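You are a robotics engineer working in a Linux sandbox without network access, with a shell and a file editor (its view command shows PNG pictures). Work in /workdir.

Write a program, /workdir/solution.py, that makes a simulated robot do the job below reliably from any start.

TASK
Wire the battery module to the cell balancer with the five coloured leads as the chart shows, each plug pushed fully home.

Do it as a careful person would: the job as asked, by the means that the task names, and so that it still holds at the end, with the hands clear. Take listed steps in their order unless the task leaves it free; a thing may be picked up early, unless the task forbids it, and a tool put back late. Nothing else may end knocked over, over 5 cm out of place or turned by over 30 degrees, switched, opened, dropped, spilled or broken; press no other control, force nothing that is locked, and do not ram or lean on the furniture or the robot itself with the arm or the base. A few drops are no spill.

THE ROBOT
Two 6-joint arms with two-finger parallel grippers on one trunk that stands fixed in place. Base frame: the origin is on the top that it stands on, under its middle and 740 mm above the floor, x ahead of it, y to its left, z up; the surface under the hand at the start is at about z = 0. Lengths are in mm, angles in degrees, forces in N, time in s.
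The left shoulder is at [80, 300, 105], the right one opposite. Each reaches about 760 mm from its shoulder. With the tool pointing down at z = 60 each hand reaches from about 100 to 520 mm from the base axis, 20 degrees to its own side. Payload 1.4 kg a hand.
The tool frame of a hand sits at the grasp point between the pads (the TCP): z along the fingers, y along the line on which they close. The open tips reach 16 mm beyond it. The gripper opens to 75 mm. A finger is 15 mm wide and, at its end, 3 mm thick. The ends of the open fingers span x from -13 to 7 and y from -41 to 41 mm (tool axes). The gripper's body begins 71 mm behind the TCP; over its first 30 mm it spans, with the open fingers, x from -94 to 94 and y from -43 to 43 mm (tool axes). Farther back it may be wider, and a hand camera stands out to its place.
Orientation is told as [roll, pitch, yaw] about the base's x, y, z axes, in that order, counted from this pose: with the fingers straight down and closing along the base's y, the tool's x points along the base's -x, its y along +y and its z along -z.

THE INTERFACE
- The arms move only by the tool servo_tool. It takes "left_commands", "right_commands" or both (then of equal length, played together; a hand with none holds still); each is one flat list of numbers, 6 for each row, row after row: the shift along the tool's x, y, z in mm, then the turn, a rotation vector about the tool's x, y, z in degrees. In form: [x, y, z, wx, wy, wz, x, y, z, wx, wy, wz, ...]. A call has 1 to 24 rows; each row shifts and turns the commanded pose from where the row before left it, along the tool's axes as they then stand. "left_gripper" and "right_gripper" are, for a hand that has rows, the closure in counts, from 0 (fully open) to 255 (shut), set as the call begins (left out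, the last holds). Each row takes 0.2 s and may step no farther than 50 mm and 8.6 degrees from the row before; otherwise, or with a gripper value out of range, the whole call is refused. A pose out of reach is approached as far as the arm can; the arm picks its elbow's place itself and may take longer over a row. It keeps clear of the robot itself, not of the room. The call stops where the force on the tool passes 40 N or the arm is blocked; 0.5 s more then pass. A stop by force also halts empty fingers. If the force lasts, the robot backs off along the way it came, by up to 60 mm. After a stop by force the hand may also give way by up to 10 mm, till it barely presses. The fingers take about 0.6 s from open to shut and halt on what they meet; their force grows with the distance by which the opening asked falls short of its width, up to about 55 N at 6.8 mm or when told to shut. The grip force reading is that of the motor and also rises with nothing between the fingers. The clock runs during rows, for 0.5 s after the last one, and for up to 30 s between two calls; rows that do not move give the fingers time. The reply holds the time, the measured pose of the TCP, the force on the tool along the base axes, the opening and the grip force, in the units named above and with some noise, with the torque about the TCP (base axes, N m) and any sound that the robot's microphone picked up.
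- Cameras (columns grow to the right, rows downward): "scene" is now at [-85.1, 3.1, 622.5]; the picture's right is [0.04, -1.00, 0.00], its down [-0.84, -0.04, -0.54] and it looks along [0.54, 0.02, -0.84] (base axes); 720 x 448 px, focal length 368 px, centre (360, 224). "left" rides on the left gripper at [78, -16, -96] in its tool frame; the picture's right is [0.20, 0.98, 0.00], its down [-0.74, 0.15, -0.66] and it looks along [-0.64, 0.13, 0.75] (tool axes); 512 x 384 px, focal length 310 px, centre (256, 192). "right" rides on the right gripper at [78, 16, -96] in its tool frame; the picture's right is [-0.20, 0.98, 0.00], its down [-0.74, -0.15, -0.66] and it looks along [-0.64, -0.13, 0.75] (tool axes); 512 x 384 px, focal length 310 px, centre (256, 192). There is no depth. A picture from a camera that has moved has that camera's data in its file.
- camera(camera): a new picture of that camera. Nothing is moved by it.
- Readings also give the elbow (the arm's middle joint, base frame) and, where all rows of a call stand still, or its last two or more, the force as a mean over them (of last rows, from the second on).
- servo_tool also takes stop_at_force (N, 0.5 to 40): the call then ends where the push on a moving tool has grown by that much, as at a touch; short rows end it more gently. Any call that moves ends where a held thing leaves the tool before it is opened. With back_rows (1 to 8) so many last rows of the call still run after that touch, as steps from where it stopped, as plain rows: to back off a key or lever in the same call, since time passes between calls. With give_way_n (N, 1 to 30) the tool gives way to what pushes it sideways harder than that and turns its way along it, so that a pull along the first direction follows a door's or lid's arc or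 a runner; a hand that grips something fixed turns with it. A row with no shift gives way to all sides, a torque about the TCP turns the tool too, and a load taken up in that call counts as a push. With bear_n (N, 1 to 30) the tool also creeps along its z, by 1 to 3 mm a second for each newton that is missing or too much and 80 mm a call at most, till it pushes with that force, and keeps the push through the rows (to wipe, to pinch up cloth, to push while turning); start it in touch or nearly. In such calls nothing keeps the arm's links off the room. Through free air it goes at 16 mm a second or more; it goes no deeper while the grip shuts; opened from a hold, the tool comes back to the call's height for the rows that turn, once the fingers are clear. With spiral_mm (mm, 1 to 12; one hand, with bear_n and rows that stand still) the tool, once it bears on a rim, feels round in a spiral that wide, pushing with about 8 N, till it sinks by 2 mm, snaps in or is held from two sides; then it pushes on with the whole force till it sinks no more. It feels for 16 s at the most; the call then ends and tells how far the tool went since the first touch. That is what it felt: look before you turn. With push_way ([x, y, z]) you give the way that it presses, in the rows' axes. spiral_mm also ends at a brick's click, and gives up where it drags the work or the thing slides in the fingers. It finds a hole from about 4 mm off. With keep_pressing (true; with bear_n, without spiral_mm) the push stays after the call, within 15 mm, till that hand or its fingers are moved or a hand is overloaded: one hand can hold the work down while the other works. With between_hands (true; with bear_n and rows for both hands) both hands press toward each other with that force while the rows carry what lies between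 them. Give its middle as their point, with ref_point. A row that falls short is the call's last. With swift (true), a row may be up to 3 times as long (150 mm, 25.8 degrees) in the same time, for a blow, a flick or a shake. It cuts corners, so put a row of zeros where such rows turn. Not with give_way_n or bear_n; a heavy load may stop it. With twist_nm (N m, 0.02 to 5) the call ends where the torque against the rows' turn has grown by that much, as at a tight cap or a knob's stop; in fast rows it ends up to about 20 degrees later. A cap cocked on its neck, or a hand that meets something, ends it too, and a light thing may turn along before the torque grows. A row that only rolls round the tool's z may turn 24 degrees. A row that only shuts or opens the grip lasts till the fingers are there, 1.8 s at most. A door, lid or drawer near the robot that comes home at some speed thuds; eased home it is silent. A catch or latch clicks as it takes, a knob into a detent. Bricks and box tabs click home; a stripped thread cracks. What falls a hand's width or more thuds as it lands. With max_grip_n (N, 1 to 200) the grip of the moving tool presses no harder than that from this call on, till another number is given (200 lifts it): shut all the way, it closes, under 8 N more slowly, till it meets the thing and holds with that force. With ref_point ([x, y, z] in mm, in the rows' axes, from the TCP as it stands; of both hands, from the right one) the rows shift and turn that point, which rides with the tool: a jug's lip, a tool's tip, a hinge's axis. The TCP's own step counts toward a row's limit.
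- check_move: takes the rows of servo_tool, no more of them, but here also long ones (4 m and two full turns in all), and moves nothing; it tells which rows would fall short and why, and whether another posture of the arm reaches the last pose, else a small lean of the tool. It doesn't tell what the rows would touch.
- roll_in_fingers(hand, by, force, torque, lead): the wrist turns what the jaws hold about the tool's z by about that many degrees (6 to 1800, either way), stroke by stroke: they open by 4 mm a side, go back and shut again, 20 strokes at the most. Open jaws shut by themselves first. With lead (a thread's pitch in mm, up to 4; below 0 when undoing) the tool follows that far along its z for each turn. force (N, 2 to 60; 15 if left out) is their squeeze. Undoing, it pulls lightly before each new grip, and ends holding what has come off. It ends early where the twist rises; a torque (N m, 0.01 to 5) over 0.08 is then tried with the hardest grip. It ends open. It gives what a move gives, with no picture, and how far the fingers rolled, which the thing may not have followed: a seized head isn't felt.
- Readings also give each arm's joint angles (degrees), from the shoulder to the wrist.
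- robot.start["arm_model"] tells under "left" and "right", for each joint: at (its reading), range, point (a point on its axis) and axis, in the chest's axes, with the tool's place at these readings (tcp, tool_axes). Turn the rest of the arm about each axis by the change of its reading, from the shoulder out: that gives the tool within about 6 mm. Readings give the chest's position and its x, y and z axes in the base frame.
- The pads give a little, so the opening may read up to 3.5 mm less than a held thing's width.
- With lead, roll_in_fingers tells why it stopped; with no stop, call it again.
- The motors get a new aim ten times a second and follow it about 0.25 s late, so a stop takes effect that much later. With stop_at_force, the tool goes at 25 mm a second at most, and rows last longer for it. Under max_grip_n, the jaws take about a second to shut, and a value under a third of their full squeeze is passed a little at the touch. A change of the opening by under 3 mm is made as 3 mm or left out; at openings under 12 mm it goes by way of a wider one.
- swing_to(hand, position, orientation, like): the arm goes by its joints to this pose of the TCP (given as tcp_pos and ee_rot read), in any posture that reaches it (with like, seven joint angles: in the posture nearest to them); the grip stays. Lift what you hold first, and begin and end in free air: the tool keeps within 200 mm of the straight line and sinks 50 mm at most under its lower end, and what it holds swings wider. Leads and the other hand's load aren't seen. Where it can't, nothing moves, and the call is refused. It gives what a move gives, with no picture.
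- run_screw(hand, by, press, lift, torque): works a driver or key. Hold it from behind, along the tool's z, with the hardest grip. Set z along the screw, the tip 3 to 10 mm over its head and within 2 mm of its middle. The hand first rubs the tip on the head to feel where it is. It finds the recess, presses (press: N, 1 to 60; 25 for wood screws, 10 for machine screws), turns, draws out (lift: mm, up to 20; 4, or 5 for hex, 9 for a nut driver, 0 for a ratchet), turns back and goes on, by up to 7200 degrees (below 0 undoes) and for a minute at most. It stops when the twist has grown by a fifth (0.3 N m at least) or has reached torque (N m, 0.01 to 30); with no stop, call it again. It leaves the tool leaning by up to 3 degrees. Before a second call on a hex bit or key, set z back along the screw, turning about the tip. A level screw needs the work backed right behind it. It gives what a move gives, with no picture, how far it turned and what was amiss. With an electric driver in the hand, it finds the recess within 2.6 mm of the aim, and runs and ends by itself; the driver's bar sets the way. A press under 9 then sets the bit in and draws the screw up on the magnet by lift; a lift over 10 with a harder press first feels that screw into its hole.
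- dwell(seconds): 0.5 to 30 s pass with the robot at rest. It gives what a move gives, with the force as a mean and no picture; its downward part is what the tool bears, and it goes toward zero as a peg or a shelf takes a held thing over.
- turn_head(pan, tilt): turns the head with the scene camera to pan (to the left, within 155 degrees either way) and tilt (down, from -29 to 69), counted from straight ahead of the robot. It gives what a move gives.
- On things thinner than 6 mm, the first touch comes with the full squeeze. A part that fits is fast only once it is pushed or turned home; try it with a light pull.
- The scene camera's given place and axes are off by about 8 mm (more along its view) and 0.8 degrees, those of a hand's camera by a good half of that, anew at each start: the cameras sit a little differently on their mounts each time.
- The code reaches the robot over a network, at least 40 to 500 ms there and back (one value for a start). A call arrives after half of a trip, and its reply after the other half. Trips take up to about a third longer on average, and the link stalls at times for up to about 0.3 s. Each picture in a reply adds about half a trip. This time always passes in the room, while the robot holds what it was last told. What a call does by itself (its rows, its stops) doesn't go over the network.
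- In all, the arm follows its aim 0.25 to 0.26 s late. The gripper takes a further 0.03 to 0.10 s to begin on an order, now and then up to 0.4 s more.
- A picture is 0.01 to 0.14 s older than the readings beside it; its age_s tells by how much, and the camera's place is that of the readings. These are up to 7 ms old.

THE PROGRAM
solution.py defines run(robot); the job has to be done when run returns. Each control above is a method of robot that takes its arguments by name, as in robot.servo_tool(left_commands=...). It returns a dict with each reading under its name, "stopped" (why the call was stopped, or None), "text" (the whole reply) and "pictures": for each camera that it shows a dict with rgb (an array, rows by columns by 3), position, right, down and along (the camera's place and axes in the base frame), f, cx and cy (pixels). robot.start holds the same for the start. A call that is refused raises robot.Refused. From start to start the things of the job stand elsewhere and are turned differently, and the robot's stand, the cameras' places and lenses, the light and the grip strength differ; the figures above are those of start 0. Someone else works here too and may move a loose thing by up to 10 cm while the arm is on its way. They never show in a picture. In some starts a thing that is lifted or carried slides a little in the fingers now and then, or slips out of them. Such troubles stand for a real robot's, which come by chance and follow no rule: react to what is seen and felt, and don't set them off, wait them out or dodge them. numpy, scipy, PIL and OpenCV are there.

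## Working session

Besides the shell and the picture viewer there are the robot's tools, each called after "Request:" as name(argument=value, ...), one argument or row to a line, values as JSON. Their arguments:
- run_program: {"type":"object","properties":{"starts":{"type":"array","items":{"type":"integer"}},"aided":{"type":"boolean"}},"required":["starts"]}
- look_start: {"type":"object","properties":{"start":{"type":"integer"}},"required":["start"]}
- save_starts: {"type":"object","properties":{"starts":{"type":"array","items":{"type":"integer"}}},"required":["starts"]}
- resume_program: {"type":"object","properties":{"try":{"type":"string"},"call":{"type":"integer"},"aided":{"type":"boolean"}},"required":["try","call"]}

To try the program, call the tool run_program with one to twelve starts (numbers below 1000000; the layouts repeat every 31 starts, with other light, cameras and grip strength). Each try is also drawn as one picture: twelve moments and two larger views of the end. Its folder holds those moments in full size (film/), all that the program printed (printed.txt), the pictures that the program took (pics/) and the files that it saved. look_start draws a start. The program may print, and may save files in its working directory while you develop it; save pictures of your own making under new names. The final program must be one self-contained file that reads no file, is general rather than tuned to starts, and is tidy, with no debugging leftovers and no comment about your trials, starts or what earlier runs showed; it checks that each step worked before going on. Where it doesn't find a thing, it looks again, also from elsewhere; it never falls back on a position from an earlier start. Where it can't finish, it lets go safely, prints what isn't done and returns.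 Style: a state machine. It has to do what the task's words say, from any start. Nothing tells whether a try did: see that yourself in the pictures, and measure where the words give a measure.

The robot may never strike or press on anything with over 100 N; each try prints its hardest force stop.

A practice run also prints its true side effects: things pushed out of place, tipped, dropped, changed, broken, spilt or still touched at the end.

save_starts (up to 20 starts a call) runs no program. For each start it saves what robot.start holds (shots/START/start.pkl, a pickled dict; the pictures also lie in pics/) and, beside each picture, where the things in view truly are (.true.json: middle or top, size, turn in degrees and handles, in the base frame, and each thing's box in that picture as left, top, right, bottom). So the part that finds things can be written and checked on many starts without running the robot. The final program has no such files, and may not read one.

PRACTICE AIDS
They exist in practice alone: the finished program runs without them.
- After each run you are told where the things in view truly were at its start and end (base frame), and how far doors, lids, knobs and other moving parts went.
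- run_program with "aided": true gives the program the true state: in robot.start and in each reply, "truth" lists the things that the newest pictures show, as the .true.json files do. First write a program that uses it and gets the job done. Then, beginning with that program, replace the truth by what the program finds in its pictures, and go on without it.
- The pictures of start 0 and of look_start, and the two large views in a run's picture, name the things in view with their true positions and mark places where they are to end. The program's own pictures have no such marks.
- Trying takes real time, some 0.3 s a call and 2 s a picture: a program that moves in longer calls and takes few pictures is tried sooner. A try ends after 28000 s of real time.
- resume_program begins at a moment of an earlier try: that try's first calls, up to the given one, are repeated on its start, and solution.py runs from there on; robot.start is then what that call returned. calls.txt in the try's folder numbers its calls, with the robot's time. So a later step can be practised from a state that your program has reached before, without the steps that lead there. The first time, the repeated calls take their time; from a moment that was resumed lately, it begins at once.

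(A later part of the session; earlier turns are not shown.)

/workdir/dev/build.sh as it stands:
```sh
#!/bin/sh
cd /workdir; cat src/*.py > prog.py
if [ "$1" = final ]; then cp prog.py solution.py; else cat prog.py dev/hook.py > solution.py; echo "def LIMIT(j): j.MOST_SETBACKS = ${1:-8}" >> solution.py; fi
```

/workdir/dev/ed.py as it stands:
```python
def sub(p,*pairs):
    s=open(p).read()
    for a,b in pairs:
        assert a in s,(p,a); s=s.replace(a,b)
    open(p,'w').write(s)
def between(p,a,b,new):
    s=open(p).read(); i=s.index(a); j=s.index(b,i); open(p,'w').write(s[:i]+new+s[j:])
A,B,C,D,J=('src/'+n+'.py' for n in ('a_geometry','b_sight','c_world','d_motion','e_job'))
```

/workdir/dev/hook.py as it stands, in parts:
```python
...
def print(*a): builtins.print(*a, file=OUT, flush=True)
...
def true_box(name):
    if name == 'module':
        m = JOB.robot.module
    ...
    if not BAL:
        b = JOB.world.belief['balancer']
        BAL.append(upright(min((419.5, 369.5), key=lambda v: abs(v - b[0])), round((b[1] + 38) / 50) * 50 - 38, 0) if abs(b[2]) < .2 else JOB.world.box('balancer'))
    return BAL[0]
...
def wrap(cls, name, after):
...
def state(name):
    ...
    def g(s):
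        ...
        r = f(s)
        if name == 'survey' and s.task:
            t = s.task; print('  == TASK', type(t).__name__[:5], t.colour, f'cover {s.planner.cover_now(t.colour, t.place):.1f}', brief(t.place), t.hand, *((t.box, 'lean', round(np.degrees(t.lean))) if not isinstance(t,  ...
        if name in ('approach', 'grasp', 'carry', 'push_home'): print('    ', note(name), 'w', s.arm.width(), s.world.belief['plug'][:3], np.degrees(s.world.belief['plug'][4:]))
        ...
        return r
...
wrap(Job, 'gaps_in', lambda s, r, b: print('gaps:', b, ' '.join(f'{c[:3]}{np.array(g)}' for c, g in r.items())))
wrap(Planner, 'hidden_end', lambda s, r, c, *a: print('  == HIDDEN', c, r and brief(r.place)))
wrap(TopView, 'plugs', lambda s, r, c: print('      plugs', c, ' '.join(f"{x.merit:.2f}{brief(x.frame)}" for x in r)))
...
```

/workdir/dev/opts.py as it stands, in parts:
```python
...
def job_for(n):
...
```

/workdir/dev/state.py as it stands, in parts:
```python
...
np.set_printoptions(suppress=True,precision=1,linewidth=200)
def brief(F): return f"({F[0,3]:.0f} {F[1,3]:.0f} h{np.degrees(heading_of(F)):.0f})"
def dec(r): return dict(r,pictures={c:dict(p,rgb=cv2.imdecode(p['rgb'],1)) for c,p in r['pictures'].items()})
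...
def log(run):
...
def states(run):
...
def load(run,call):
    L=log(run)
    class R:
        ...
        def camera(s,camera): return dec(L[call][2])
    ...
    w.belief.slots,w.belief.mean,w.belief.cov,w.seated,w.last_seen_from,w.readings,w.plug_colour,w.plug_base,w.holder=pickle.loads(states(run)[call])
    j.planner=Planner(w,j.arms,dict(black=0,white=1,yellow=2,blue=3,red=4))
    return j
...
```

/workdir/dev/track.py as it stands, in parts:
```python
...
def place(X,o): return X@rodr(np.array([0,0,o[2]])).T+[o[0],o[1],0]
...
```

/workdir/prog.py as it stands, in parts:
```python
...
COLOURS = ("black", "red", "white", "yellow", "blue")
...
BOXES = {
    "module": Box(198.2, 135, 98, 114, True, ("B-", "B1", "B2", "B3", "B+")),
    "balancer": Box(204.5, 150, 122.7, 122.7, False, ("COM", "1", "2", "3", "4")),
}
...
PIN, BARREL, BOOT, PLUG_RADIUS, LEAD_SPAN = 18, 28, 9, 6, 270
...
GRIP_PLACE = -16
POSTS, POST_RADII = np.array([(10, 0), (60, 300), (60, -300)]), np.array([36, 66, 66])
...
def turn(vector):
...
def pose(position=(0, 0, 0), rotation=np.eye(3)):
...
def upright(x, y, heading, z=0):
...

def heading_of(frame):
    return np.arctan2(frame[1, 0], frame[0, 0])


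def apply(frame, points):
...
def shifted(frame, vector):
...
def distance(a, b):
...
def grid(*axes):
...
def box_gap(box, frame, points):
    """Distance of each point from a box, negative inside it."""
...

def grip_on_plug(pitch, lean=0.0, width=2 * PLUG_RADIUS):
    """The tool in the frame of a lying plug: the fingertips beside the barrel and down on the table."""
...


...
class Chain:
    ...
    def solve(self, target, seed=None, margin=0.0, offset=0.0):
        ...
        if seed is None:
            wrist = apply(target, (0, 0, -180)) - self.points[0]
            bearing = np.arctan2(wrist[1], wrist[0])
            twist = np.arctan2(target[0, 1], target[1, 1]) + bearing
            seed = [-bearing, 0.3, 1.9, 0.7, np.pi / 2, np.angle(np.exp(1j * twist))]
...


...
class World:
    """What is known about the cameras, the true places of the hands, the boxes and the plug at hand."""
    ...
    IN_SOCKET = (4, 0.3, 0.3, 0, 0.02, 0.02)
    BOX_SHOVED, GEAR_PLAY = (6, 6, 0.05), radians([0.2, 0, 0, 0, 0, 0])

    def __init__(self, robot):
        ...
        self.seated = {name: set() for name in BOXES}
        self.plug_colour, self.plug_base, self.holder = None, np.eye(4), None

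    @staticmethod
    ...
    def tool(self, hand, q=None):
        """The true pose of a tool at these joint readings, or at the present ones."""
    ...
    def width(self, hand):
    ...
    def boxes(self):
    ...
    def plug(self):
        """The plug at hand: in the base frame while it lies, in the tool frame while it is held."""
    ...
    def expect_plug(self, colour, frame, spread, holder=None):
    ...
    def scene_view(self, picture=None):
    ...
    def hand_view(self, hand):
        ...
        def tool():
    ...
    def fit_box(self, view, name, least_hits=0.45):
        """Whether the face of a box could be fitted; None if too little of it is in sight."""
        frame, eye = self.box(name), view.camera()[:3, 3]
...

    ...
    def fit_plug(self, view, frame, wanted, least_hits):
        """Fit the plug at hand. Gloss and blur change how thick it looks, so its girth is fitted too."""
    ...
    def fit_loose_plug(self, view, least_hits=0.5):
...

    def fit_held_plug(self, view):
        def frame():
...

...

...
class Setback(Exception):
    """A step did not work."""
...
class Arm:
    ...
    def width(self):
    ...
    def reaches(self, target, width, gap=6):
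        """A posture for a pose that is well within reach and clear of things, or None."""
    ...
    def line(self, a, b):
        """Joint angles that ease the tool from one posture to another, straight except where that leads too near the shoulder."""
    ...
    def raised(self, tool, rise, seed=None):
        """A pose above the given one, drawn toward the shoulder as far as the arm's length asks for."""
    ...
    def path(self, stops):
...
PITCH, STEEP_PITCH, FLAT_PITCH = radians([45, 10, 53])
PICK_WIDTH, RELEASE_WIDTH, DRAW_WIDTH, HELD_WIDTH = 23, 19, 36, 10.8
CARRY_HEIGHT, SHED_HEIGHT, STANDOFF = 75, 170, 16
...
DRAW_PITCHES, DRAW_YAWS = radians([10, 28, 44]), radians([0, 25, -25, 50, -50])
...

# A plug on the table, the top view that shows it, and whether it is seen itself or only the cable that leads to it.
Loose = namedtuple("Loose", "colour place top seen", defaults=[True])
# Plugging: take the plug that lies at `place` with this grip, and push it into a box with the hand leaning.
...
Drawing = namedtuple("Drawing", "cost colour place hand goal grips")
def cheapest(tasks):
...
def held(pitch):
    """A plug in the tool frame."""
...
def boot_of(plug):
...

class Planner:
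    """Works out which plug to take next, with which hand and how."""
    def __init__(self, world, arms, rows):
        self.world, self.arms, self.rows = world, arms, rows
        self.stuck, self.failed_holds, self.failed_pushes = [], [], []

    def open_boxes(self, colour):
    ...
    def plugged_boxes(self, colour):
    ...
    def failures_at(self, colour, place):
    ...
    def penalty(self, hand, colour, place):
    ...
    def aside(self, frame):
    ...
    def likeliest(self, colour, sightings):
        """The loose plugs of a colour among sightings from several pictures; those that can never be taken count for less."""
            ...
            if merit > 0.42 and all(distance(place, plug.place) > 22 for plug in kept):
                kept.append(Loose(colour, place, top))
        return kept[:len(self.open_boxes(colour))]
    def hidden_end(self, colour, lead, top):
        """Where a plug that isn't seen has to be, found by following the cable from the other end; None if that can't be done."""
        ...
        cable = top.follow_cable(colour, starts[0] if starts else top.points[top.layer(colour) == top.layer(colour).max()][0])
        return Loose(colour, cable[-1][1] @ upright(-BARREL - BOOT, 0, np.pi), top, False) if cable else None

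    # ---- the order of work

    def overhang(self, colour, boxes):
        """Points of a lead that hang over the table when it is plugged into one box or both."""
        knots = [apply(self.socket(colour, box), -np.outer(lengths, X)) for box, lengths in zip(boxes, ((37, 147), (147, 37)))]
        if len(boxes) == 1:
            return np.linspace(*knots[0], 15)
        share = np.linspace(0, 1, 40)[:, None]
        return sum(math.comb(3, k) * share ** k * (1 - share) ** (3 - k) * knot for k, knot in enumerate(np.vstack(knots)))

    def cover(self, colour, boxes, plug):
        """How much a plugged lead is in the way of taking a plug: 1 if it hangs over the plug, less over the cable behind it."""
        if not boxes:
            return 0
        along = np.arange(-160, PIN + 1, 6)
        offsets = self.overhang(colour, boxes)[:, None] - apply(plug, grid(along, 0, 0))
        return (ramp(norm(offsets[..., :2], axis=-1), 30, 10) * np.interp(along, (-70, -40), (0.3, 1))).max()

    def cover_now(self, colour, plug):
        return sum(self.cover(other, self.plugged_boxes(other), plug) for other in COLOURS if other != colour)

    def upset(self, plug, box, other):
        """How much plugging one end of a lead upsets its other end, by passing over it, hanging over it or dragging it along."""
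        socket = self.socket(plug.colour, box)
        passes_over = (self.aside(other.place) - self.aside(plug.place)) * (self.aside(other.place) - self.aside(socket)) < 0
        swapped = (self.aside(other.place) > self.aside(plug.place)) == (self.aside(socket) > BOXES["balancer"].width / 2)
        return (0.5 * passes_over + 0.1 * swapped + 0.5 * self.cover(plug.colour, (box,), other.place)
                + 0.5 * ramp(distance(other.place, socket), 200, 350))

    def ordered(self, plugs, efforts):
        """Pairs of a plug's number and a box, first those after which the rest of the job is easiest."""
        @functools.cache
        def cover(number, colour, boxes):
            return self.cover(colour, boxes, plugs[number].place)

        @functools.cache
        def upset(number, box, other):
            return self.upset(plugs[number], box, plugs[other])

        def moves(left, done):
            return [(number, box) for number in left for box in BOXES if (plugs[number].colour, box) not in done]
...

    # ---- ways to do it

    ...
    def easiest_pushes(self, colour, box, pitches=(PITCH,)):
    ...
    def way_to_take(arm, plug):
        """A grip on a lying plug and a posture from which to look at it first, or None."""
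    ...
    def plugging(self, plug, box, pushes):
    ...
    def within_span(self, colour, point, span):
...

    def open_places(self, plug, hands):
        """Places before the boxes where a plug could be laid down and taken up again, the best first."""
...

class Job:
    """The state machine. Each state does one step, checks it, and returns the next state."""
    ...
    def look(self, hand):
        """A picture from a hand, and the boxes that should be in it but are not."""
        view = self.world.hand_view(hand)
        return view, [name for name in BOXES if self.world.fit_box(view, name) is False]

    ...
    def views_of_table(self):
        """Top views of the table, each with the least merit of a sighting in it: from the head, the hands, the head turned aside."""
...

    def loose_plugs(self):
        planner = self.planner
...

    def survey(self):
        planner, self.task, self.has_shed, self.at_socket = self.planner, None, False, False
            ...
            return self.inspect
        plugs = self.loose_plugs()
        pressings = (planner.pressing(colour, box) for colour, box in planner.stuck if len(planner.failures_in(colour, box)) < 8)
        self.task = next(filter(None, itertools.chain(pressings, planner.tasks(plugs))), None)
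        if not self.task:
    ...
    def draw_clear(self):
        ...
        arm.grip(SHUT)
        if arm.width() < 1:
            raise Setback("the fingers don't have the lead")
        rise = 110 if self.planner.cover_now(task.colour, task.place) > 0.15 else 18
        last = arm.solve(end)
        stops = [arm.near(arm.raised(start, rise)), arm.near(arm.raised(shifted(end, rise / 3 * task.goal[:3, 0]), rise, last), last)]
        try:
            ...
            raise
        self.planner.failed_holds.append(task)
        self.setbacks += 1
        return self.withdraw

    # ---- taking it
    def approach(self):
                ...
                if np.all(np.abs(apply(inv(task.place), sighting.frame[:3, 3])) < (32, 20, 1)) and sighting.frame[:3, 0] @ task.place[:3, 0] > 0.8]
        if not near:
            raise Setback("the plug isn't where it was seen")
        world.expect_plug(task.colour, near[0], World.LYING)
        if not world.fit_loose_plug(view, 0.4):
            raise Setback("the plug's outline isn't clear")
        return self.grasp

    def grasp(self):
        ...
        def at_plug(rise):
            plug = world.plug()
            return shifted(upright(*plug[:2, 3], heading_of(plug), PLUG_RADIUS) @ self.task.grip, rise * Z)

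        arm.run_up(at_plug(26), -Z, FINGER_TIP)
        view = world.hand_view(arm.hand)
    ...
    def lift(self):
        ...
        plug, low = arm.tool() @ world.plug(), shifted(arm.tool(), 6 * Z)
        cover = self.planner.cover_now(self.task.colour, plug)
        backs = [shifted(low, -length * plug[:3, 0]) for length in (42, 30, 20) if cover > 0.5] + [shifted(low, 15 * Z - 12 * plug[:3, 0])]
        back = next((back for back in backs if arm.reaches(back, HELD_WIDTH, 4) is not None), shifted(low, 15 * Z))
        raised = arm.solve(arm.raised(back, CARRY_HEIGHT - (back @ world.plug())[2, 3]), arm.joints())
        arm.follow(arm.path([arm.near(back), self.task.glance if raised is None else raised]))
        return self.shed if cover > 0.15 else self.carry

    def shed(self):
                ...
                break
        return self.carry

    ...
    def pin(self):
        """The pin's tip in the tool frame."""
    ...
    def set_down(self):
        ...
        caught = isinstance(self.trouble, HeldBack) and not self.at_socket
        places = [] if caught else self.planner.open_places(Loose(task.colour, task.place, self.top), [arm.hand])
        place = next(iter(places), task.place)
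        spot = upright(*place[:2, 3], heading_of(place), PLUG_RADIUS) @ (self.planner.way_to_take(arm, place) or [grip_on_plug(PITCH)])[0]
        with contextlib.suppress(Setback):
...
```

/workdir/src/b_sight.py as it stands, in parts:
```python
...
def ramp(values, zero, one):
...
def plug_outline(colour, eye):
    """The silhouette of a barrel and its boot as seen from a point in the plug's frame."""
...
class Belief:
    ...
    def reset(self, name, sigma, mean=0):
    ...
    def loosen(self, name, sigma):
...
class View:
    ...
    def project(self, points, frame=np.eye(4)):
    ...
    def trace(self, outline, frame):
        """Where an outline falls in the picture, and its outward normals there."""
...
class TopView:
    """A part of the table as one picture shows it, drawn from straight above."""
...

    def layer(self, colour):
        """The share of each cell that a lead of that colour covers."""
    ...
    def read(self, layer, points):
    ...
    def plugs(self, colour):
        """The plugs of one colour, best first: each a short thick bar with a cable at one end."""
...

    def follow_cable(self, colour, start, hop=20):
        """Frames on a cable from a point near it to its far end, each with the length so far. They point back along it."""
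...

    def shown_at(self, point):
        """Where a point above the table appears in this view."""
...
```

```bash
cd /workdir && cat > tmp/e2.py <<'E'
import sys; sys.path.insert(0,'dev')
from ed import *
sub(A,('''def grip_on_plug(pitch''','''def tilted(angle, pivot=(GRIP_PLACE, 0, 0)):
    """A turn of a plug that lowers its pin."""
    return pose(pivot) @ pose(rotation=turn(angle * Y)) @ pose(-np.array(pivot))


def tilt_of(plug):
    return -np.arcsin(plug[2, 0])


def grip_on_plug(pitch'''))
sub(C,
('''    BOX_SHOVED, GEAR_PLAY''','''    # A plug lies flat, or rests on its pin, or on its boot.
    WAYS_TO_LIE = (np.eye(4), tilted(radians(13), (0, 0, -PLUG_RADIUS)), tilted(radians(-10), (-BARREL, 0, -PLUG_RADIUS)))
    BOX_SHOVED, GEAR_PLAY'''),
('''        self.plug_colour, self.plug_base, self.holder = None, np.eye(4), None
''','''        self.belief.reset("girth", [0])
        self.expect_plug(None, np.eye(4), self.LYING)
'''),
('''    def fit_held_plug(self, view):''','''    def find_lying_plug(self, view, colour, place, least_hits):
        """Fit a plug for each way in which it can lie, and keep the best; lying flat is the likeliest."""
        mean, cov, results = self.belief.mean, self.belief.cov, []
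        for way, allowance in zip(self.WAYS_TO_LIE, (0, 0.08, 0.08)):
            self.belief.mean, self.belief.cov = mean.copy(), cov.copy()
            self.expect_plug(colour, place @ way, self.LYING)
            results.append((self.fit_loose_plug(view, least_hits) - allowance, self.plug_base, self.belief.mean, self.belief.cov))
        merit, self.plug_base, self.belief.mean, self.belief.cov = max(results, key=lambda result: result[0])
        return merit > 0

    def fit_held_plug(self, view):'''),
('''        """Whether the face of a box could be fitted; None if too little of it is in sight."""''','''        """Fit the face of a box; None if too little of it is in sight."""'''))
sub(J,('''self.world.fit_box(view, name) is False]''','''self.world.fit_box(view, name) == 0]'''))
E
python3 tmp/e2.py; sh dev/build.sh 16; cat > tmp/t7.py <<'E'
import sys,re; sys.path.insert(0,'dev')
from state import *
hits=[]; f0=World.fit_loose_plug
def f(s,*a): r=f0(s,*a); hits.append((round(float(r),2),round(np.degrees(tilt_of(s.plug()))))); return r
World.fit_loose_plug=f
for run in ('019_start12','019_start2','019_start9','016_start9','016_start6'):
    L=log(run); txt=open(f'runs/{run}/out.txt').read(); R={r['call']:r for r in pickle.load(open(f'runs/{run}/rec.pkl','rb')) if r['kind']=='lying' and r['state']=='approach'}
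    for m in re.finditer(r'TASK (?:Plugg )?(\w+) .*?\((\S+) (\S+) 6 h(\S+)\).*\n\[(\d+)\] t=\S+ approach',txt):
        c=int(m[5])
        while L[c+1][0]!='camera': c+=1
        c+=1; hand=L[c][1]['camera']
        if hand=='scene' or c not in states(run): continue
        j=load(run,c); w=j.world; w.holder=None; v,_=j.look(hand); place=upright(float(m[2]),float(m[3]),radians(float(m[4])),6)
        top=TopView(v,w.boxes(),place[:2,3]-110,place[:2,3]+110)
        near=[s.frame for s in top.plugs(m[1]) if np.all(np.abs(apply(inv(place),s.frame[:3,3]))<(32,20,1)) and s.frame[:3,0]@place[:3,0]>.8]
        hits.clear(); ok=w.find_lying_plug(v,m[1],(near+[place])[0],.4); h1=list(hits); P=w.plug()
        tru=R.get(c,{}).get('tru'); tt=None if tru is None else round(np.degrees(tilt_of(tru)))
        if not near or not ok or (tt or 0) or abs(tilt_of(P))>.06 or h1[0][0]<.7: print(run,c,m[1],'near' if near else 'NONE',ok,h1,'tilt',round(np.degrees(tilt_of(P))),'true',tt)
E
python3 tmp/t7.py
```

```text
seated 10 setbacks 3Traceback (most recent call last):
  File "/workdir/tmp/t7.py", line 16, in <module>
    hits.clear(); ok=w.find_lying_plug(v,m[1],(near+[place])[0],.4); h1=list(hits); P=w.plug()
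                     ~~~~~~~~~~~~~~~~~^^^^^^^^^^^^^^^^^^^^^^^^^^^^^
  File "/workdir/prog.py", line 810, in find_lying_plug
    self.expect_plug(colour, place @ way, self.LYING)
    ~~~~~~~~~~~~~~~~^^^^^^^^^^^^^^^^^^^^^^^^^^^^^^^^^
  File "/workdir/prog.py", line 701, in expect_plug
    self.belief.reset("plug", spread)
    ~~~~~~~~~~~~~~~~~^^^^^^^^^^^^^^^^
  File "/workdir/prog.py", line 341, in reset
    self.mean[slot], self.cov[slot], self.cov[:, slot] = mean, 0, 0
    ~~~~~~~~~^^^^^^
IndexError: index 42 is out of bounds for axis 0 with size 42
```

```bash
cd /workdir && python3 - <<'E'
import sys; sys.path.insert(0,'dev')
from ed import *
sub('dev/state.py',("    j.planner=Planner(","    for k,n in (('girth',1),('plug',6)):\n        if k not in w.belief.slots: w.belief.reset(k,[0]*n)\n    j.planner=Planner("))
E
python3 tmp/t7.py
```

```text
019_start12 96 red near True [(0.87, 10), (1.0, 16), (0.0, -10)] tilt 16 true 14
019_start12 232 red near True [(0.67, 7), (0.88, 15), (0.0, -10)] tilt 15 true 14
seated 8 setbacks 14
019_start2 292 white near True [(0.82, -2), (0.88, 11), (0.91, -9)] tilt -9 true -10
019_start9 150 white near True [(0.67, 0), (0.76, 14), (0.52, -9)] tilt 14 true None
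019_start9 199 black near True [(0.67, 0), (0.64, 15), (0.55, -9)] tilt 0 true 1
019_start9 246 black near True [(0.89, 6), (1.0, 11), (0.46, -8)] tilt 11 true 15
019_start9 315 black near True [(0.5, -1), (0.5, 14), (0.48, -10)] tilt -1 true 8
016_start9 180 white near True [(0.0, 0), (0.7, 14), (0.41, -10)] tilt 14 true 0
016_start9 188 white NONE True [(0.98, 1), (0.96, 6), (0.8, -3)] tilt 1 true None
016_start9 196 blue near True [(0.76, 2), (0.76, 15), (0.63, -7)] tilt 2 true 1
016_start9 225 blue near True [(0.8, 1), (0.88, 10), (0.7, -7)] tilt 10 true 0
016_start9 273 red near True [(0.93, 5), (0.98, 9), (0.61, -5)] tilt 5 true 4
016_start6 87 black near True [(0.46, -1), (0.41, 8), (0.48, -9)] tilt -1 true 0
016_start6 177 blue near True [(0.82, 1), (0.9, 10), (0.7, -7)] tilt 10 true 0
```

```bash
cd /workdir && cat > tmp/t8.py <<'E'
import sys,re; sys.path.insert(0,'dev')
from state import *
out=[]
def trial(w,view,base,spread):
    mean,cov=w.belief.mean.copy(),w.belief.cov.copy(); b0=w.plug_base
    w.expect_plug(w.plug_colour,base,spread,w.holder); frame=lambda: view.tool()@w.plug()
    h=w.fit_plug(view,frame,lambda o: np.abs(view.trace(o,frame())[1][:,1])>.6,0.01); s=inv(held(PITCH))@w.plug()
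    o=plug_outline(w.plug_colour,apply(inv(view.tool()@base),view.camera()[:3,3])); px=view.project(o.points,frame())
    w.belief.mean,w.belief.cov,w.plug_base=mean,cov,b0
    return h,np.degrees(tilt_of(s)),apply(s,PIN*X)-PIN*X,px
World.fit_held_plug=lambda s,v: None
for run,calls in (('019_start12',(111,113,115,254,256,310)),('016_start6',()),):
  for c in calls:
    j=load(run,c); w=j.world; v=w.hand_view(w.holder); line=f'{run} {c} '; im0=dec(log(run)[c][2])['pictures'][w.holder]['rgb']; row=[]
    for t in (0,7,13,-10):
        h,tt,tip,px=trial(w,v,held(PITCH)@tilted(radians(t)),(3,.15,2,0,.05,.005)); line+=f'| {h:.2f} t{tt:.0f} {tip[[0,2]]} '
        if not row: ctr=px.mean(0).astype(int)
        im=cv2.resize(im0[ctr[1]-35:ctr[1]+35,ctr[0]-35:ctr[0]+35,::-1],None,fx=3,fy=3,interpolation=cv2.INTER_CUBIC)
        for p in px: cv2.circle(im,tuple(((p-ctr+35.5)*3).astype(int).tolist()),1,(0,255,255),-1)
        row.append(im[::-1,::-1])
    print(line); out.append(np.vstack(row))
cv2.imwrite('tmp/a.png',np.hstack(out))
E
python3 tmp/t8.py
```

```text
019_start12 111 | 0.35 t3 [-3.3  0.5] | 0.62 t8 [-1.7 -3.2] | 0.85 t14 [-4.  -7.9] | 0.25 t-11 [-8.1  4.5] 
019_start12 113 | 0.35 t3 [-4.   0.7] | 0.65 t8 [-1.5 -3.5] | 0.78 t15 [-3.6 -8.8] | 0.12 t-11 [-5.8  4.5] 
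019_start12 115 | 0.31 t4 [-3.3 -0.1] | 0.62 t8 [-1.7 -3.3] | 0.78 t14 [-3.8 -8. ] | 0.81 t-8 [4.1 6.8] 
019_start12 254 | 0.19 t1 [-0.  6.] | 0.60 t6 [-3.2  1.8] | 0.63 t22 [ -7.9 -10.6] | 0.06 t-11 [-1.4  7.9] 
019_start12 256 | 0.19 t3 [-2.7  3.9] | 0.65 t5 [-2.7  2.2] | 0.37 t11 [-3.3 -2.7] | 0.31 t-11 [-3.2  7.9] 
019_start12 310 | 0.58 t1 [-1.3 -0.4] | 0.57 t4 [-2.9 -1.7] | 0.44 t13 [-1.3 -8.3] | 0.69 t-7 [-3.4  2.6] 
```

View /workdir/tmp/a.png

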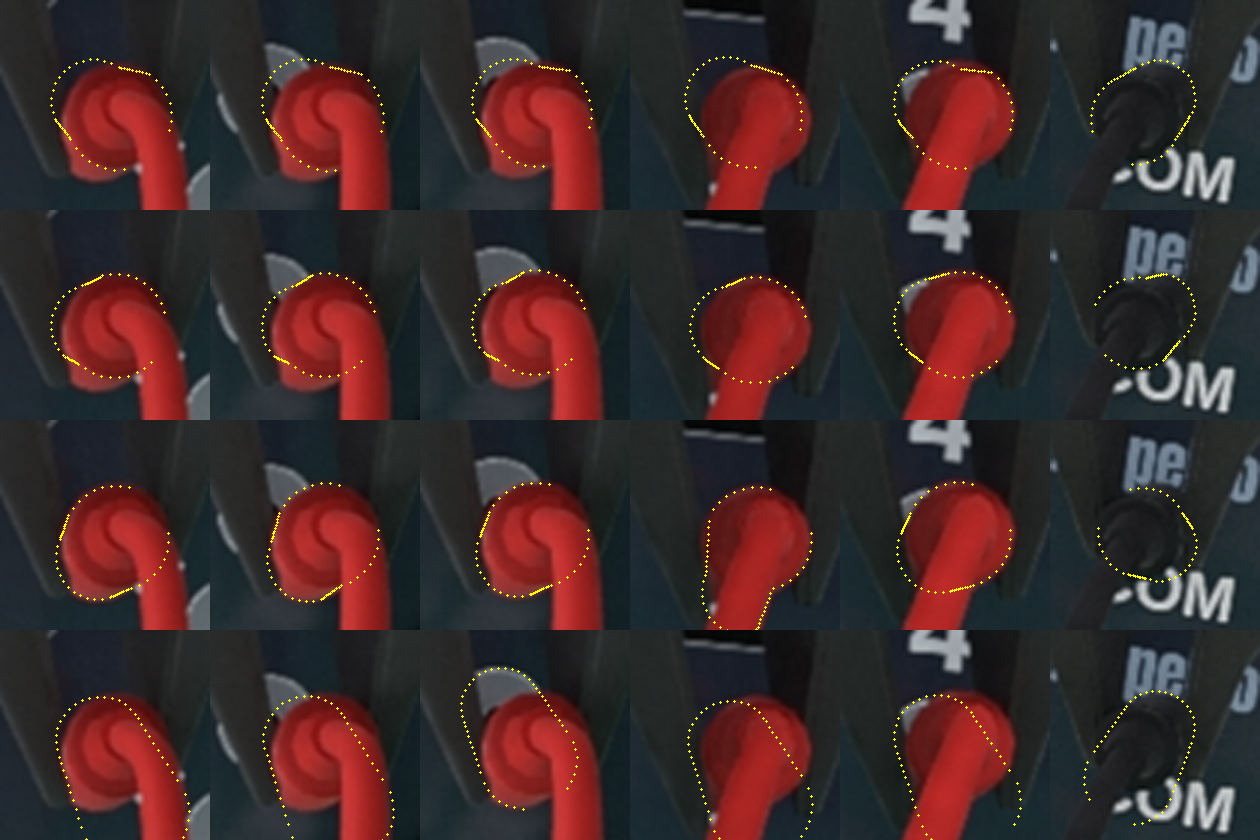

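```bash
cd /workdir && cat > tmp/e3.py <<'E'
import sys; sys.path.insert(0,'dev')
from ed import *
sub(C,('(0, 0.08, 0.08)','(0, 0.15, 0.15)'))
between(B,'''    def follow_cable(''','''    def shown_at''','''    def follow_cable(self, colour, start):
        """Frames on a cable from a point near it to its far end, each with the length so far. They point back along it."""
        cells = self.points[(self.layer(colour) > 0.25) & ~(self.shaded & (colour == "black")) & (norm(self.points - start, axis=-1) < 350)]
        cells = np.vstack([start, cells[::1 + len(cells) // 1500]])
        gaps, longest, chain = cdist(cells, cells), 0, []
        for hop in (20, 45):
            hops = np.where(gaps < hop, gaps + 1, 0)
            hops[0] = np.where(gaps[0] < 2 * hop, 2 * gaps[0] + 1, 0)
            lengths, before = dijkstra(hops, indices=0, return_predecessors=True)
            lengths[np.isinf(lengths)] = 0
            if longest < min(lengths.max(), 0.8 * LEAD_SPAN):
                longest, chain = lengths.max(), [lengths.argmax()]
                while chain[0]:
                    chain.insert(0, before[chain[0]])
        if len(chain) < 3:
            return []
        points = np.array([cells[gaps[k] < 6].mean(0) for k in chain])
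        ways, lengths = -np.gradient(points, axis=0), np.cumsum(norm(np.diff(points, axis=0), axis=1))
        return [(length, upright(*point[:2], bearing_of(way), PLUG_RADIUS)) for length, point, way in zip(lengths, points[1:], ways[1:])]

''')
sub(B,('''    def layer(self, colour):''','''    @functools.lru_cache(16)
    def layer(self, colour):'''))
sub(A,('''def heading_of(frame):
    return np.arctan2(frame[1, 0], frame[0, 0])
''','''def bearing_of(vector):
    return np.arctan2(vector[1], vector[0])


def heading_of(frame):
    return bearing_of(frame[:, 0])
'''),
('''            wrist = apply(target, (0, 0, -180)) - self.points[0]
            bearing = np.arctan2(wrist[1], wrist[0])
''','''            bearing = bearing_of(apply(target, (0, 0, -180)) - self.points[0])
'''))
sub(J,('PICK_WIDTH, RELEASE_WIDTH, DRAW_WIDTH, HELD_WIDTH = 23, 19, 36, 10.8','PICK_WIDTH, RELEASE_WIDTH, DRAW_WIDTH, HELD_WIDTH = 23, 19, 28, 10.8'),
('''# A plug on the table, the top view that shows it, and whether it is seen itself or only the cable that leads to it.
Loose = namedtuple("Loose", "colour place top seen", defaults=[True])''','''# A plug on the table, the top view that shows it, its cable, and whether it is seen itself or only that cable.
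Loose = namedtuple("Loose", "colour place top cable seen")'''),
('''class Planner:''','''def loose(colour, place, top, seen=True):
    return Loose(colour, place, top, [(length, frame) for length, frame in top.follow_cable(colour, boot_of(place)) if length < 170], seen)


def area_of(points):
    return cv2.convexHull(np.array(points, np.float32)[:, :2].copy())


def cover(areas, plug, stations=(-10, -BARREL, -55)):
    """1 if a part of a plug lies in one of the areas of the table, 0 if it is well outside them all."""
    points = apply(plug, np.outer(stations, X))[:, :2].tolist()
    return ramp(max((cv2.pointPolygonTest(area, point, True) for area in areas for point in points), default=-np.inf), -24, 0)


class Planner:'''),
('''        self.stuck, self.failed_holds, self.failed_pushes = [], [], []
''','''        self.stuck, self.failed_holds, self.failed_pushes, self.drawn = [], [], [], []
'''),
('''kept.append(Loose(colour, place, top))''','''kept.append(loose(colour, place, top))'''),
('''return Loose(colour, cable[-1][1] @ upright(-BARREL - BOOT, 0, np.pi), top, False) if cable else None''','''return loose(colour, cable[-1][1] @ upright(-BARREL - BOOT, 0, np.pi), top, False) if cable else None'''))
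between(J,'''    # ---- the order of work''','''    # ---- ways to do it''','''    # ---- the order of work

    def arch(self, colour, boxes=BOXES):
        """Corners of the part of the table over which a lead hangs when it is plugged into these boxes."""
        sockets = [self.socket(colour, box) for box in boxes]
        return [(1 - share) * apply(near, -out * X) + share * apply(far, -out * X)
                for near, far in zip(sockets, sockets[::-1]) for share, out in ((0, 0), (0, 80), (0.4, 145))]

    def arches(self, but):
        """The areas under the leads that are plugged in. A plug that lies there can't be lifted without lifting them too."""
        return [area_of(self.arch(colour, boxes)) for colour in COLOURS if colour != but and (boxes := self.plugged_boxes(colour))]

    def sweep(self, colour, lead):
        """The area over which a lead will pass on its way to its sockets."""
        return area_of(self.arch(colour) + [frame[:3, 3] for plug in lead for _, frame in [(0, plug.place), *plug.cable]])

    def order(self, leads):
        """The order of colours in which the fewest plugs lie in the way of an earlier lead; a lead that is begun comes first."""
        @functools.cache
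        def covers(earlier, colour):
            return np.array([cover([self.sweep(earlier, leads[earlier])], plug.place) for plug in leads[colour]])

        @functools.cache
        def efforts(colour):
            return np.array([2 - ramp(abs(self.aside(plug.place) - BOXES["balancer"].width / 2), 0, 200) for plug in leads[colour]])

        def cost(order):
            covered = [[covers(earlier, colour) for earlier in order[:rank]] for rank, colour in enumerate(order)]
            return (sum((np.max(shares, 0) + 0.05 * np.sum(shares, 0)) @ efforts(colour) for colour, shares in zip(order, covered) if shares)
                    + sum(rank * (20 * len(self.plugged_boxes(colour)) + 0.01 * len(leads[colour])) for rank, colour in enumerate(order)))

        return min(itertools.permutations(leads), key=cost)

    def upset(self, plug, box, other):
        """How much plugging one end of a lead upsets its other end: by passing over it, twisting, covering or dragging it."""
        socket = self.socket(plug.colour, box)
        passes_over = (self.aside(other.place) - self.aside(plug.place)) * (self.aside(other.place) - self.aside(socket)) < 0
        twists = (self.aside(other.place) > self.aside(plug.place)) == (self.aside(socket) > BOXES["balancer"].width / 2)
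        return (passes_over + 0.35 * twists + 0.4 * cover([area_of(self.arch(plug.colour, [box]))], other.place)
                + ramp(distance(other.place, socket), 200, 380))

    def clearings(self, order, leads):
        """Drawings that take the plugs of later leads out of the way of the first."""
        sweeps = [self.sweep(colour, leads[colour]) for colour in order]
        for rank, colour in enumerate(order[1:], 1):
            in_the_way = [plug for plug in leads[colour] if plug.seen and cover(sweeps[:1], plug.place) > 0.5]
            if in_the_way and self.drawn.count(colour) < 5:
                yield self.clearing(leads[colour], in_the_way, self.arches(colour) + sweeps[:rank])

    def steps_for(self, colour, lead):
        """What to do with one lead, the best first: draw an end clear that lies badly, else plug an end in."""
        boxes, arches = self.open_boxes(colour), self.arches(colour)
        pushes = {box: self.easiest_pushes(colour, box) for box in boxes}
        pluggings = [{box: task for box in boxes if (task := self.plugging(plug, box, pushes[box]))} for plug in lead]
        awkward = [plug for plug, tasks in zip(lead, pluggings)
                   if not tasks or self.failures_at(colour, plug.place) or cover(arches, plug.place) > 0.75]
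        if awkward:
            yield self.clearing(lead, awkward, arches)
        rated = []
        for plug, tasks, other, later in zip(lead, pluggings, lead[::-1], pluggings[::-1]):
            for box, task in tasks.items():
                rest = min((second.cost for name, second in later.items() if name != box), default=700) + 500 * self.upset(plug, box, other)
                rated.append((task.cost + rest * (other is not plug), task))
        yield min(rated, key=lambda entry: entry[0], default=(0, None))[1]

    def tasks(self, leads):
        """Things to do, the best first. Each lead is finished before the next is begun, so that it comes to lie on top."""
        order = self.order(leads)
        if not self.plugged_boxes(order[0]):
            yield from self.clearings(order, leads)
        for colour in order:
            yield from self.steps_for(colour, leads[colour])

''')
between(J,'''    def open_places(''','''class Job:''','''    def easily_taken(self, place, hands):
        """Whether a hand can take a plug there, even if it comes to lie a little turned."""
        places = [place] + [place @ pose(-40 * X) @ upright(0, 0, angle) @ pose(30 * X) for angle in radians([15, -15])]
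        return any(all(self.way_to_take(self.arms[hand], place) for place in places) for hand in hands)

    def open_places(self, plug, areas, partner=None):
        """Places outside some areas to lay a plug down, each with its cost and the best first. They leave room for a partner."""
        hands = {hand for box in self.open_boxes(plug.colour) for hand in self.easiest_pushes(plug.colour, box)}
        here, behind = plug.place[:3, 3], [frame[:3, 3] for length, frame in plug.cable if 50 < length < 110]
        pivot, own = behind[-1] if behind else apply(plug.place, -130 * X), plug.top.layer(plug.colour)
        rated = []
        for spot in here + grid(*[np.arange(-200, 201, 25)] * 2, 0):
            swing = np.angle(np.exp(1j * (bearing_of(spot - pivot) - heading_of(plug.place))))
            gap = min(box_gap(BOXES[name], frame, spot) for name, frame in self.world.boxes().items())
            way = [here + share * (spot - here) for share in np.linspace(0, 1, 60) if share * norm(spot - here) > 25]
            if gap < 45 or norm(spot - here) < 30 or abs(swing) > radians(110):
                continue
            crosses = plug.top.read(own, np.array(way) - 14 * plug.place[:3, 0]).max() * (abs(swing) > 0.15)
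            cost = norm(spot - here) + 60 * ramp(gap, 100, 45) + max(norm(here - pivot) - norm(spot - pivot), 0) + 300 * ramp(crosses, 0.1, 0.3)
            for bend in radians([0, 20, -20]):
                place = upright(*spot[:2], heading_of(plug.place) + 1.2 * swing + bend, PLUG_RADIUS)
                follower = partner and place @ inv(plug.place) @ partner.place
                clutter = plug.top.clutter(apply(place, grid(range(-50, 20, 5), range(-20, 21, 5), 0)))
                covered = cover(areas, place, (5, -BARREL, -55)) + (cover(areas, follower) if partner else 0)
                rated.append((cost + 80 * abs(bend) + 500 * clutter + 500 * covered, place))
        for cost, place in sorted(rated, key=lambda entry: entry[0])[:250]:
            if self.within_span(plug.colour, boot_of(place), LEAD_SPAN - 40) and self.easily_taken(place, hands):
                yield cost, place

    def holds(self, plug):
        """Where a lead can be held near a plug, with what speaks against it and the length of cable between the two."""
        arches = self.arches(plug.colour)
        for length, hold in [(0, plug.place @ pose(GRIP_PLACE * X))] * plug.seen + plug.cable:
            crowd = plug.top.clutter(apply(hold, grid(range(-12, 13, 4), (-18, -14, -10, 10, 14, 18), 0)))
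            cramped = ramp(min(norm(hold[:2, 3] - POSTS, axis=1) - POST_RADII), 150, 70)
            yield 1.5 * length + 400 * crowd + 600 * cover(arches, hold, (0, -10)) + 200 * cramped, length, hold

    def drawing(self, plug, areas, partner):
        """The best way to move a plug to an open place, by its barrel or by its cable; None if there is none."""
        places = list(itertools.islice(self.open_places(plug, areas, partner), 8))
        starts = [(cost + self.penalty(hand, plug.colour, hold) + 60 * pitch + (80 if length else 200) * abs(yaw), length, hold, arm, pitch, flip, yaw)
                  for cost, length, hold in self.holds(plug) for hand, arm in self.arms.items()
                  for pitch in DRAW_PITCHES for flip in (0, np.pi) for yaw in DRAW_YAWS[:5 if length else 3]]
        best = Drawing(2000, *[None] * 5)
        for cost, length, hold, arm, pitch, flip, yaw in sorted(starts, key=lambda start: start[0]) if places else ():
            grips = {angle: upright(0, 0, flip + angle) @ pose(-GRIP_PLACE * X) @ grip_on_plug(pitch) for angle in DRAW_YAWS}
            q = arm.reaches(hold @ grips[yaw], DRAW_WIDTH, 8) if cost + places[0][0] < best.cost else None
            for (effort, place), last_yaw in itertools.product(places, DRAW_YAWS[:5 if length else 1]) if q is not None else ():
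                goal = place @ pose((GRIP_PLACE if length == 0 else -min(BARREL + BOOT + length, 130)) * X)
                pushed = max((goal - hold)[:3, 3] @ hold[:3, 0], 0) * ramp(length, 10, 40)
                total = cost + effort + 150 * abs(last_yaw) + 4 * pushed
                if total < best.cost and distance(goal, hold) > 25 and self.within_span(plug.colour, goal[:3, 3], LEAD_SPAN - length):
                    end = arm.reaches(goal @ grips[last_yaw], DRAW_WIDTH, 8)
                    if end is not None and np.abs(end - q).max() < radians(170):
                        best = Drawing(total, plug.colour, hold, arm.hand, goal, (grips[yaw], grips[last_yaw]))
        return best if best.hand else None

    def clearing(self, lead, awkward, areas):
        """The best first move toward getting the awkward plugs of a lead clear; it may be one that makes room for them."""
        tasks = []
        for plug, other in zip(lead, lead[::-1]):
            itself, partner = (any(end is one for one in awkward) for end in (plug, other))
            task = self.drawing(plug, areas, other if partner and other is not plug else None)
            tasks += [task._replace(cost=task.cost + 250 * (not itself))] if task else []
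        return cheapest(tasks)


''')
between(J,'''    def loose_plugs(self):''','''    def survey(self):''','''    def loose_leads(self):
        """The loose plugs by colour. If the next lead lacks one, it is sought from elsewhere, and last by following the cable."""
        planner = self.planner
        sightings = {colour: [] for colour in COLOURS if planner.open_boxes(colour)}
        for top, least_merit in self.views_of_table():
            for colour in sightings:
                sightings[colour] += [(sighting, top) for sighting in top.plugs(colour) if sighting.merit > least_merit]
            leads = {colour: planner.likeliest(colour, seen) for colour, seen in sightings.items()}
            short = [colour for colour, lead in leads.items() if len(lead) < len(planner.open_boxes(colour))]
            if not short or (planner.order(leads)[0] not in short and all(leads.values())):
                break
        for colour in short:
            leads[colour] += filter(None, [planner.hidden_end(colour, leads[colour], self.top)])
        return leads

''')
sub(J,('''        plugs = self.loose_plugs()
''','''        leads = self.loose_leads()
'''),('planner.tasks(plugs))','planner.tasks(leads) if leads else ())'),
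('''        if arm.width() < 1:
            raise Setback("the fingers don't have the lead")
        rise = 110 if self.planner.cover_now(task.colour, task.place) > 0.15 else 18
''','''        rise = 24 if arm.width() > PLUG_RADIUS else 12
'''),
('''arm.near(arm.raised(shifted(end, rise / 3 * task.goal[:3, 0]), rise, last), last)]''','''arm.near(arm.raised(end, rise, last), last)]'''),
('''        self.planner.failed_holds.append(task)
        self.setbacks += 1
        return self.withdraw''','''        self.planner.failed_holds.append(task)
        self.planner.drawn.append(task.colour)
        self.setbacks += 1
        return self.withdraw'''),
('''        if not near:
            raise Setback("the plug isn't where it was seen")
        world.expect_plug(task.colour, near[0], World.LYING)
        if not world.fit_loose_plug(view, 0.4):
            raise Setback("the plug's outline isn't clear")
        return self.grasp''','''        if not world.find_lying_plug(view, task.colour, *((near[0], 0.4) if near else (task.place, 0.65))):
            raise Setback("the plug isn't where it was seen")
        if tilt_of(world.plug()) < radians(-6) and not self.planner.failures_at(task.colour, task.place):
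            raise Setback("the plug lies on another lead")
        return self.grasp'''),
('''            plug = world.plug()
            return shifted(upright(*plug[:2, 3], heading_of(plug), PLUG_RADIUS) @ self.task.grip, rise * Z)
''','''            plug = world.plug()
            tilt = min(tilt_of(plug), radians(14)) * (tilt_of(plug) > radians(5))
            return shifted(upright(*plug[:2, 3], heading_of(plug), PLUG_RADIUS) @ tilted(tilt) @ self.task.grip, rise * Z)
'''),
('''        cover = self.planner.cover_now(self.task.colour, plug)
        backs = [shifted(low, -length * plug[:3, 0]) for length in (42, 30, 20) if cover > 0.5] + [shifted(low, 15 * Z - 12 * plug[:3, 0])]
''','''        covered, onward = cover(self.planner.arches(self.task.colour), plug, (PIN, 0)) > 0.2, plug[:3, 0] * (1, 1, 0)
        backs = [shifted(low, -length * onward) for length in (42, 30, 20) if covered] + [shifted(low, 15 * Z - 12 * onward)]
'''),
('''        return self.shed if cover > 0.15 else self.carry''','''        return self.carry'''),
('''        places = [] if caught else self.planner.open_places(Loose(task.colour, task.place, self.top), [arm.hand])
        place = next(iter(places), task.place)
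''','''        places = [] if caught else self.planner.open_places(loose(task.colour, task.place, self.top), self.planner.arches(task.colour))
        place = next((place for _, place in places if self.planner.way_to_take(arm, place)), task.place)
'''))
sub('dev/hook.py',("f'cover {s.planner.cover_now(t.colour, t.place):.1f}'","f'cover {cover(s.planner.arches(t.colour), t.place):.1f}'"),
("wrap(Planner, 'hidden_end'","wrap(Planner, 'order', lambda s, r, l: print('      order', *r))\nwrap(Planner, 'hidden_end'"))
E
python3 tmp/e3.py; sh dev/build.sh 16; cat > dev/first.py <<'E'
# first.py N... : the planner's first tasks on saved start pictures, with an idealised world after each drawing -> tmp/a.png
import sys,time; sys.path.insert(0,'.'); sys.path.insert(0,'dev')
from opts import *
def brief(F): return f"({F[0,3]:.0f} {F[1,3]:.0f} h{np.degrees(heading_of(F)):.0f})"
out=[]
for n in map(int,sys.argv[1:]):
    j=job_for(n); w=j.world; P=j.planner; v=w.scene_view(j.robot.start['pictures']['scene']); w.belief.loosen('module',(3,3,.02))
    w.fit_box(v,'balancer'); w.fit_box(v,'module'); j.top=top=TopView(v,w.boxes(),(60,-560),(700,560)); j.views_of_table=lambda: [(top,.5)]
    t0=time.time(); leads=j.loose_leads(); order=P.order(leads); t=next(filter(None,P.tasks(leads)),None)
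    sw=[P.sweep(c,leads[c]) for c in order]
    need=[c[:3] for k,c in enumerate(order) for p in leads[c] if cover(sw[:k],p.place)>.5]
    print(n,*[c[:3] for c in order],'|',*need,'|',t and (type(t).__name__[:4],t.colour[:3],t.hand[0],round(t.cost),brief(t.place),t.box[:3] if isinstance(t,Plugging) else brief(t.goal)),f'{time.time()-t0:.1f}s')
    p=j.robot.start['pictures']['scene']; g=np.stack(np.meshgrid(np.linspace(430,-430,430),np.linspace(540,100,220),[0]),-1)[:,:,0][...,[1,0,2]]
    im=cv2.remap(np.ascontiguousarray(np.asarray(p['rgb'])[...,::-1]),v.project(g).astype(np.float32),None,cv2.INTER_CUBIC); px=lambda q: (int((430-q[1])/2),int((540-q[0])/2))
    cv2.polylines(im,[np.array([px(q[0]) for q in sw[0]])],True,(255,0,255),1)
    if t:
        G=t.goal if isinstance(t,Drawing) else P.socket(t.colour,t.box)
        cv2.line(im,px(t.place[:,3]),px(G[:,3]),(0,255,255),1,cv2.LINE_AA); cv2.arrowedLine(im,px(apply(G,-20*X)),px(apply(G,30*X)),(0,128,255),2,cv2.LINE_AA)
    cv2.putText(im,f'{n} '+' '.join(c[:3] for c in order),(3,213),0,.5,(255,255,0),1,cv2.LINE_AA); out.append(im)
cols=4; out+=[0*out[0]]*(-len(out)%cols); cv2.imwrite('tmp/a.png',np.vstack([np.hstack(out[i:i+cols]) for i in range(0,len(out),cols)]))
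E
python3 dev/first.py $(seq 0 15)
```

```text
0 red bla whi yel blu | whi whi | ('Draw', 'whi', 'l', 194, '(217 -52 h8)', '(156 -164 h-93)') 5.3s
1 bla whi red yel blu | red red | ('Draw', 'red', 'r', 300, '(318 -80 h7)', '(199 64 h126)') 5.9s
2 red bla whi yel blu | whi whi | ('Draw', 'whi', 'r', 160, '(310 -217 h-19)', '(242 -294 h-86)') 6.5s
3 red bla whi yel blu | whi whi | ('Draw', 'whi', 'l', 208, '(260 -122 h30)', '(185 -138 h118)') 7.2s
4 red bla whi yel blu | whi whi | ('Draw', 'whi', 'r', 180, '(280 -116 h0)', '(218 -250 h-78)') 6.1s
5 red bla whi yel blu | whi whi yel | ('Draw', 'whi', 'r', 160, '(228 -103 h-15)', '(189 -217 h-73)') 3.9s
6 red bla whi yel blu | whi whi | ('Draw', 'whi', 'r', 176, '(308 -187 h3)', '(258 -275 h-70)') 5.7s
7 red bla whi yel blu | bla whi whi | ('Draw', 'bla', 'r', 136, '(376 97 h41)', '(386 137 h58)') 6.3s
8 bla whi red yel blu | red red | ('Draw', 'red', 'l', 220, '(319 83 h-2)', '(362 225 h56)') 6.6s
9 red bla blu whi yel | bla whi whi | ('Draw', 'bla', 'l', 166, '(280 139 h-3)', '(336 217 h33)') 5.6s
10 red bla whi yel blu | whi whi | ('Draw', 'whi', 'l', 164, '(299 -121 h-1)', '(237 -143 h-50)') 5.6s
11 red bla whi yel blu | whi | ('Draw', 'whi', 'l', 138, '(271 -59 h-11)', '(233 -85 h-49)') 5.2s
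12 red bla whi yel blu | whi whi | ('Draw', 'whi', 'r', 136, '(296 -168 h-29)', '(229 -224 h-92)') 6.2s
13 red bla whi yel blu | whi whi | ('Draw', 'whi', 'r', 210, '(358 -130 h0)', '(413 -268 h-47)') 7.7s
14 red bla whi yel blu | whi whi | ('Draw', 'whi', 'r', 177, '(266 -124 h14)', '(237 -234 h-64)') 6.0s
15 red bla whi yel blu | whi whi | ('Draw', 'whi', 'r', 208, '(342 -191 h26)', '(396 -305 h-35)') 5.4s
```

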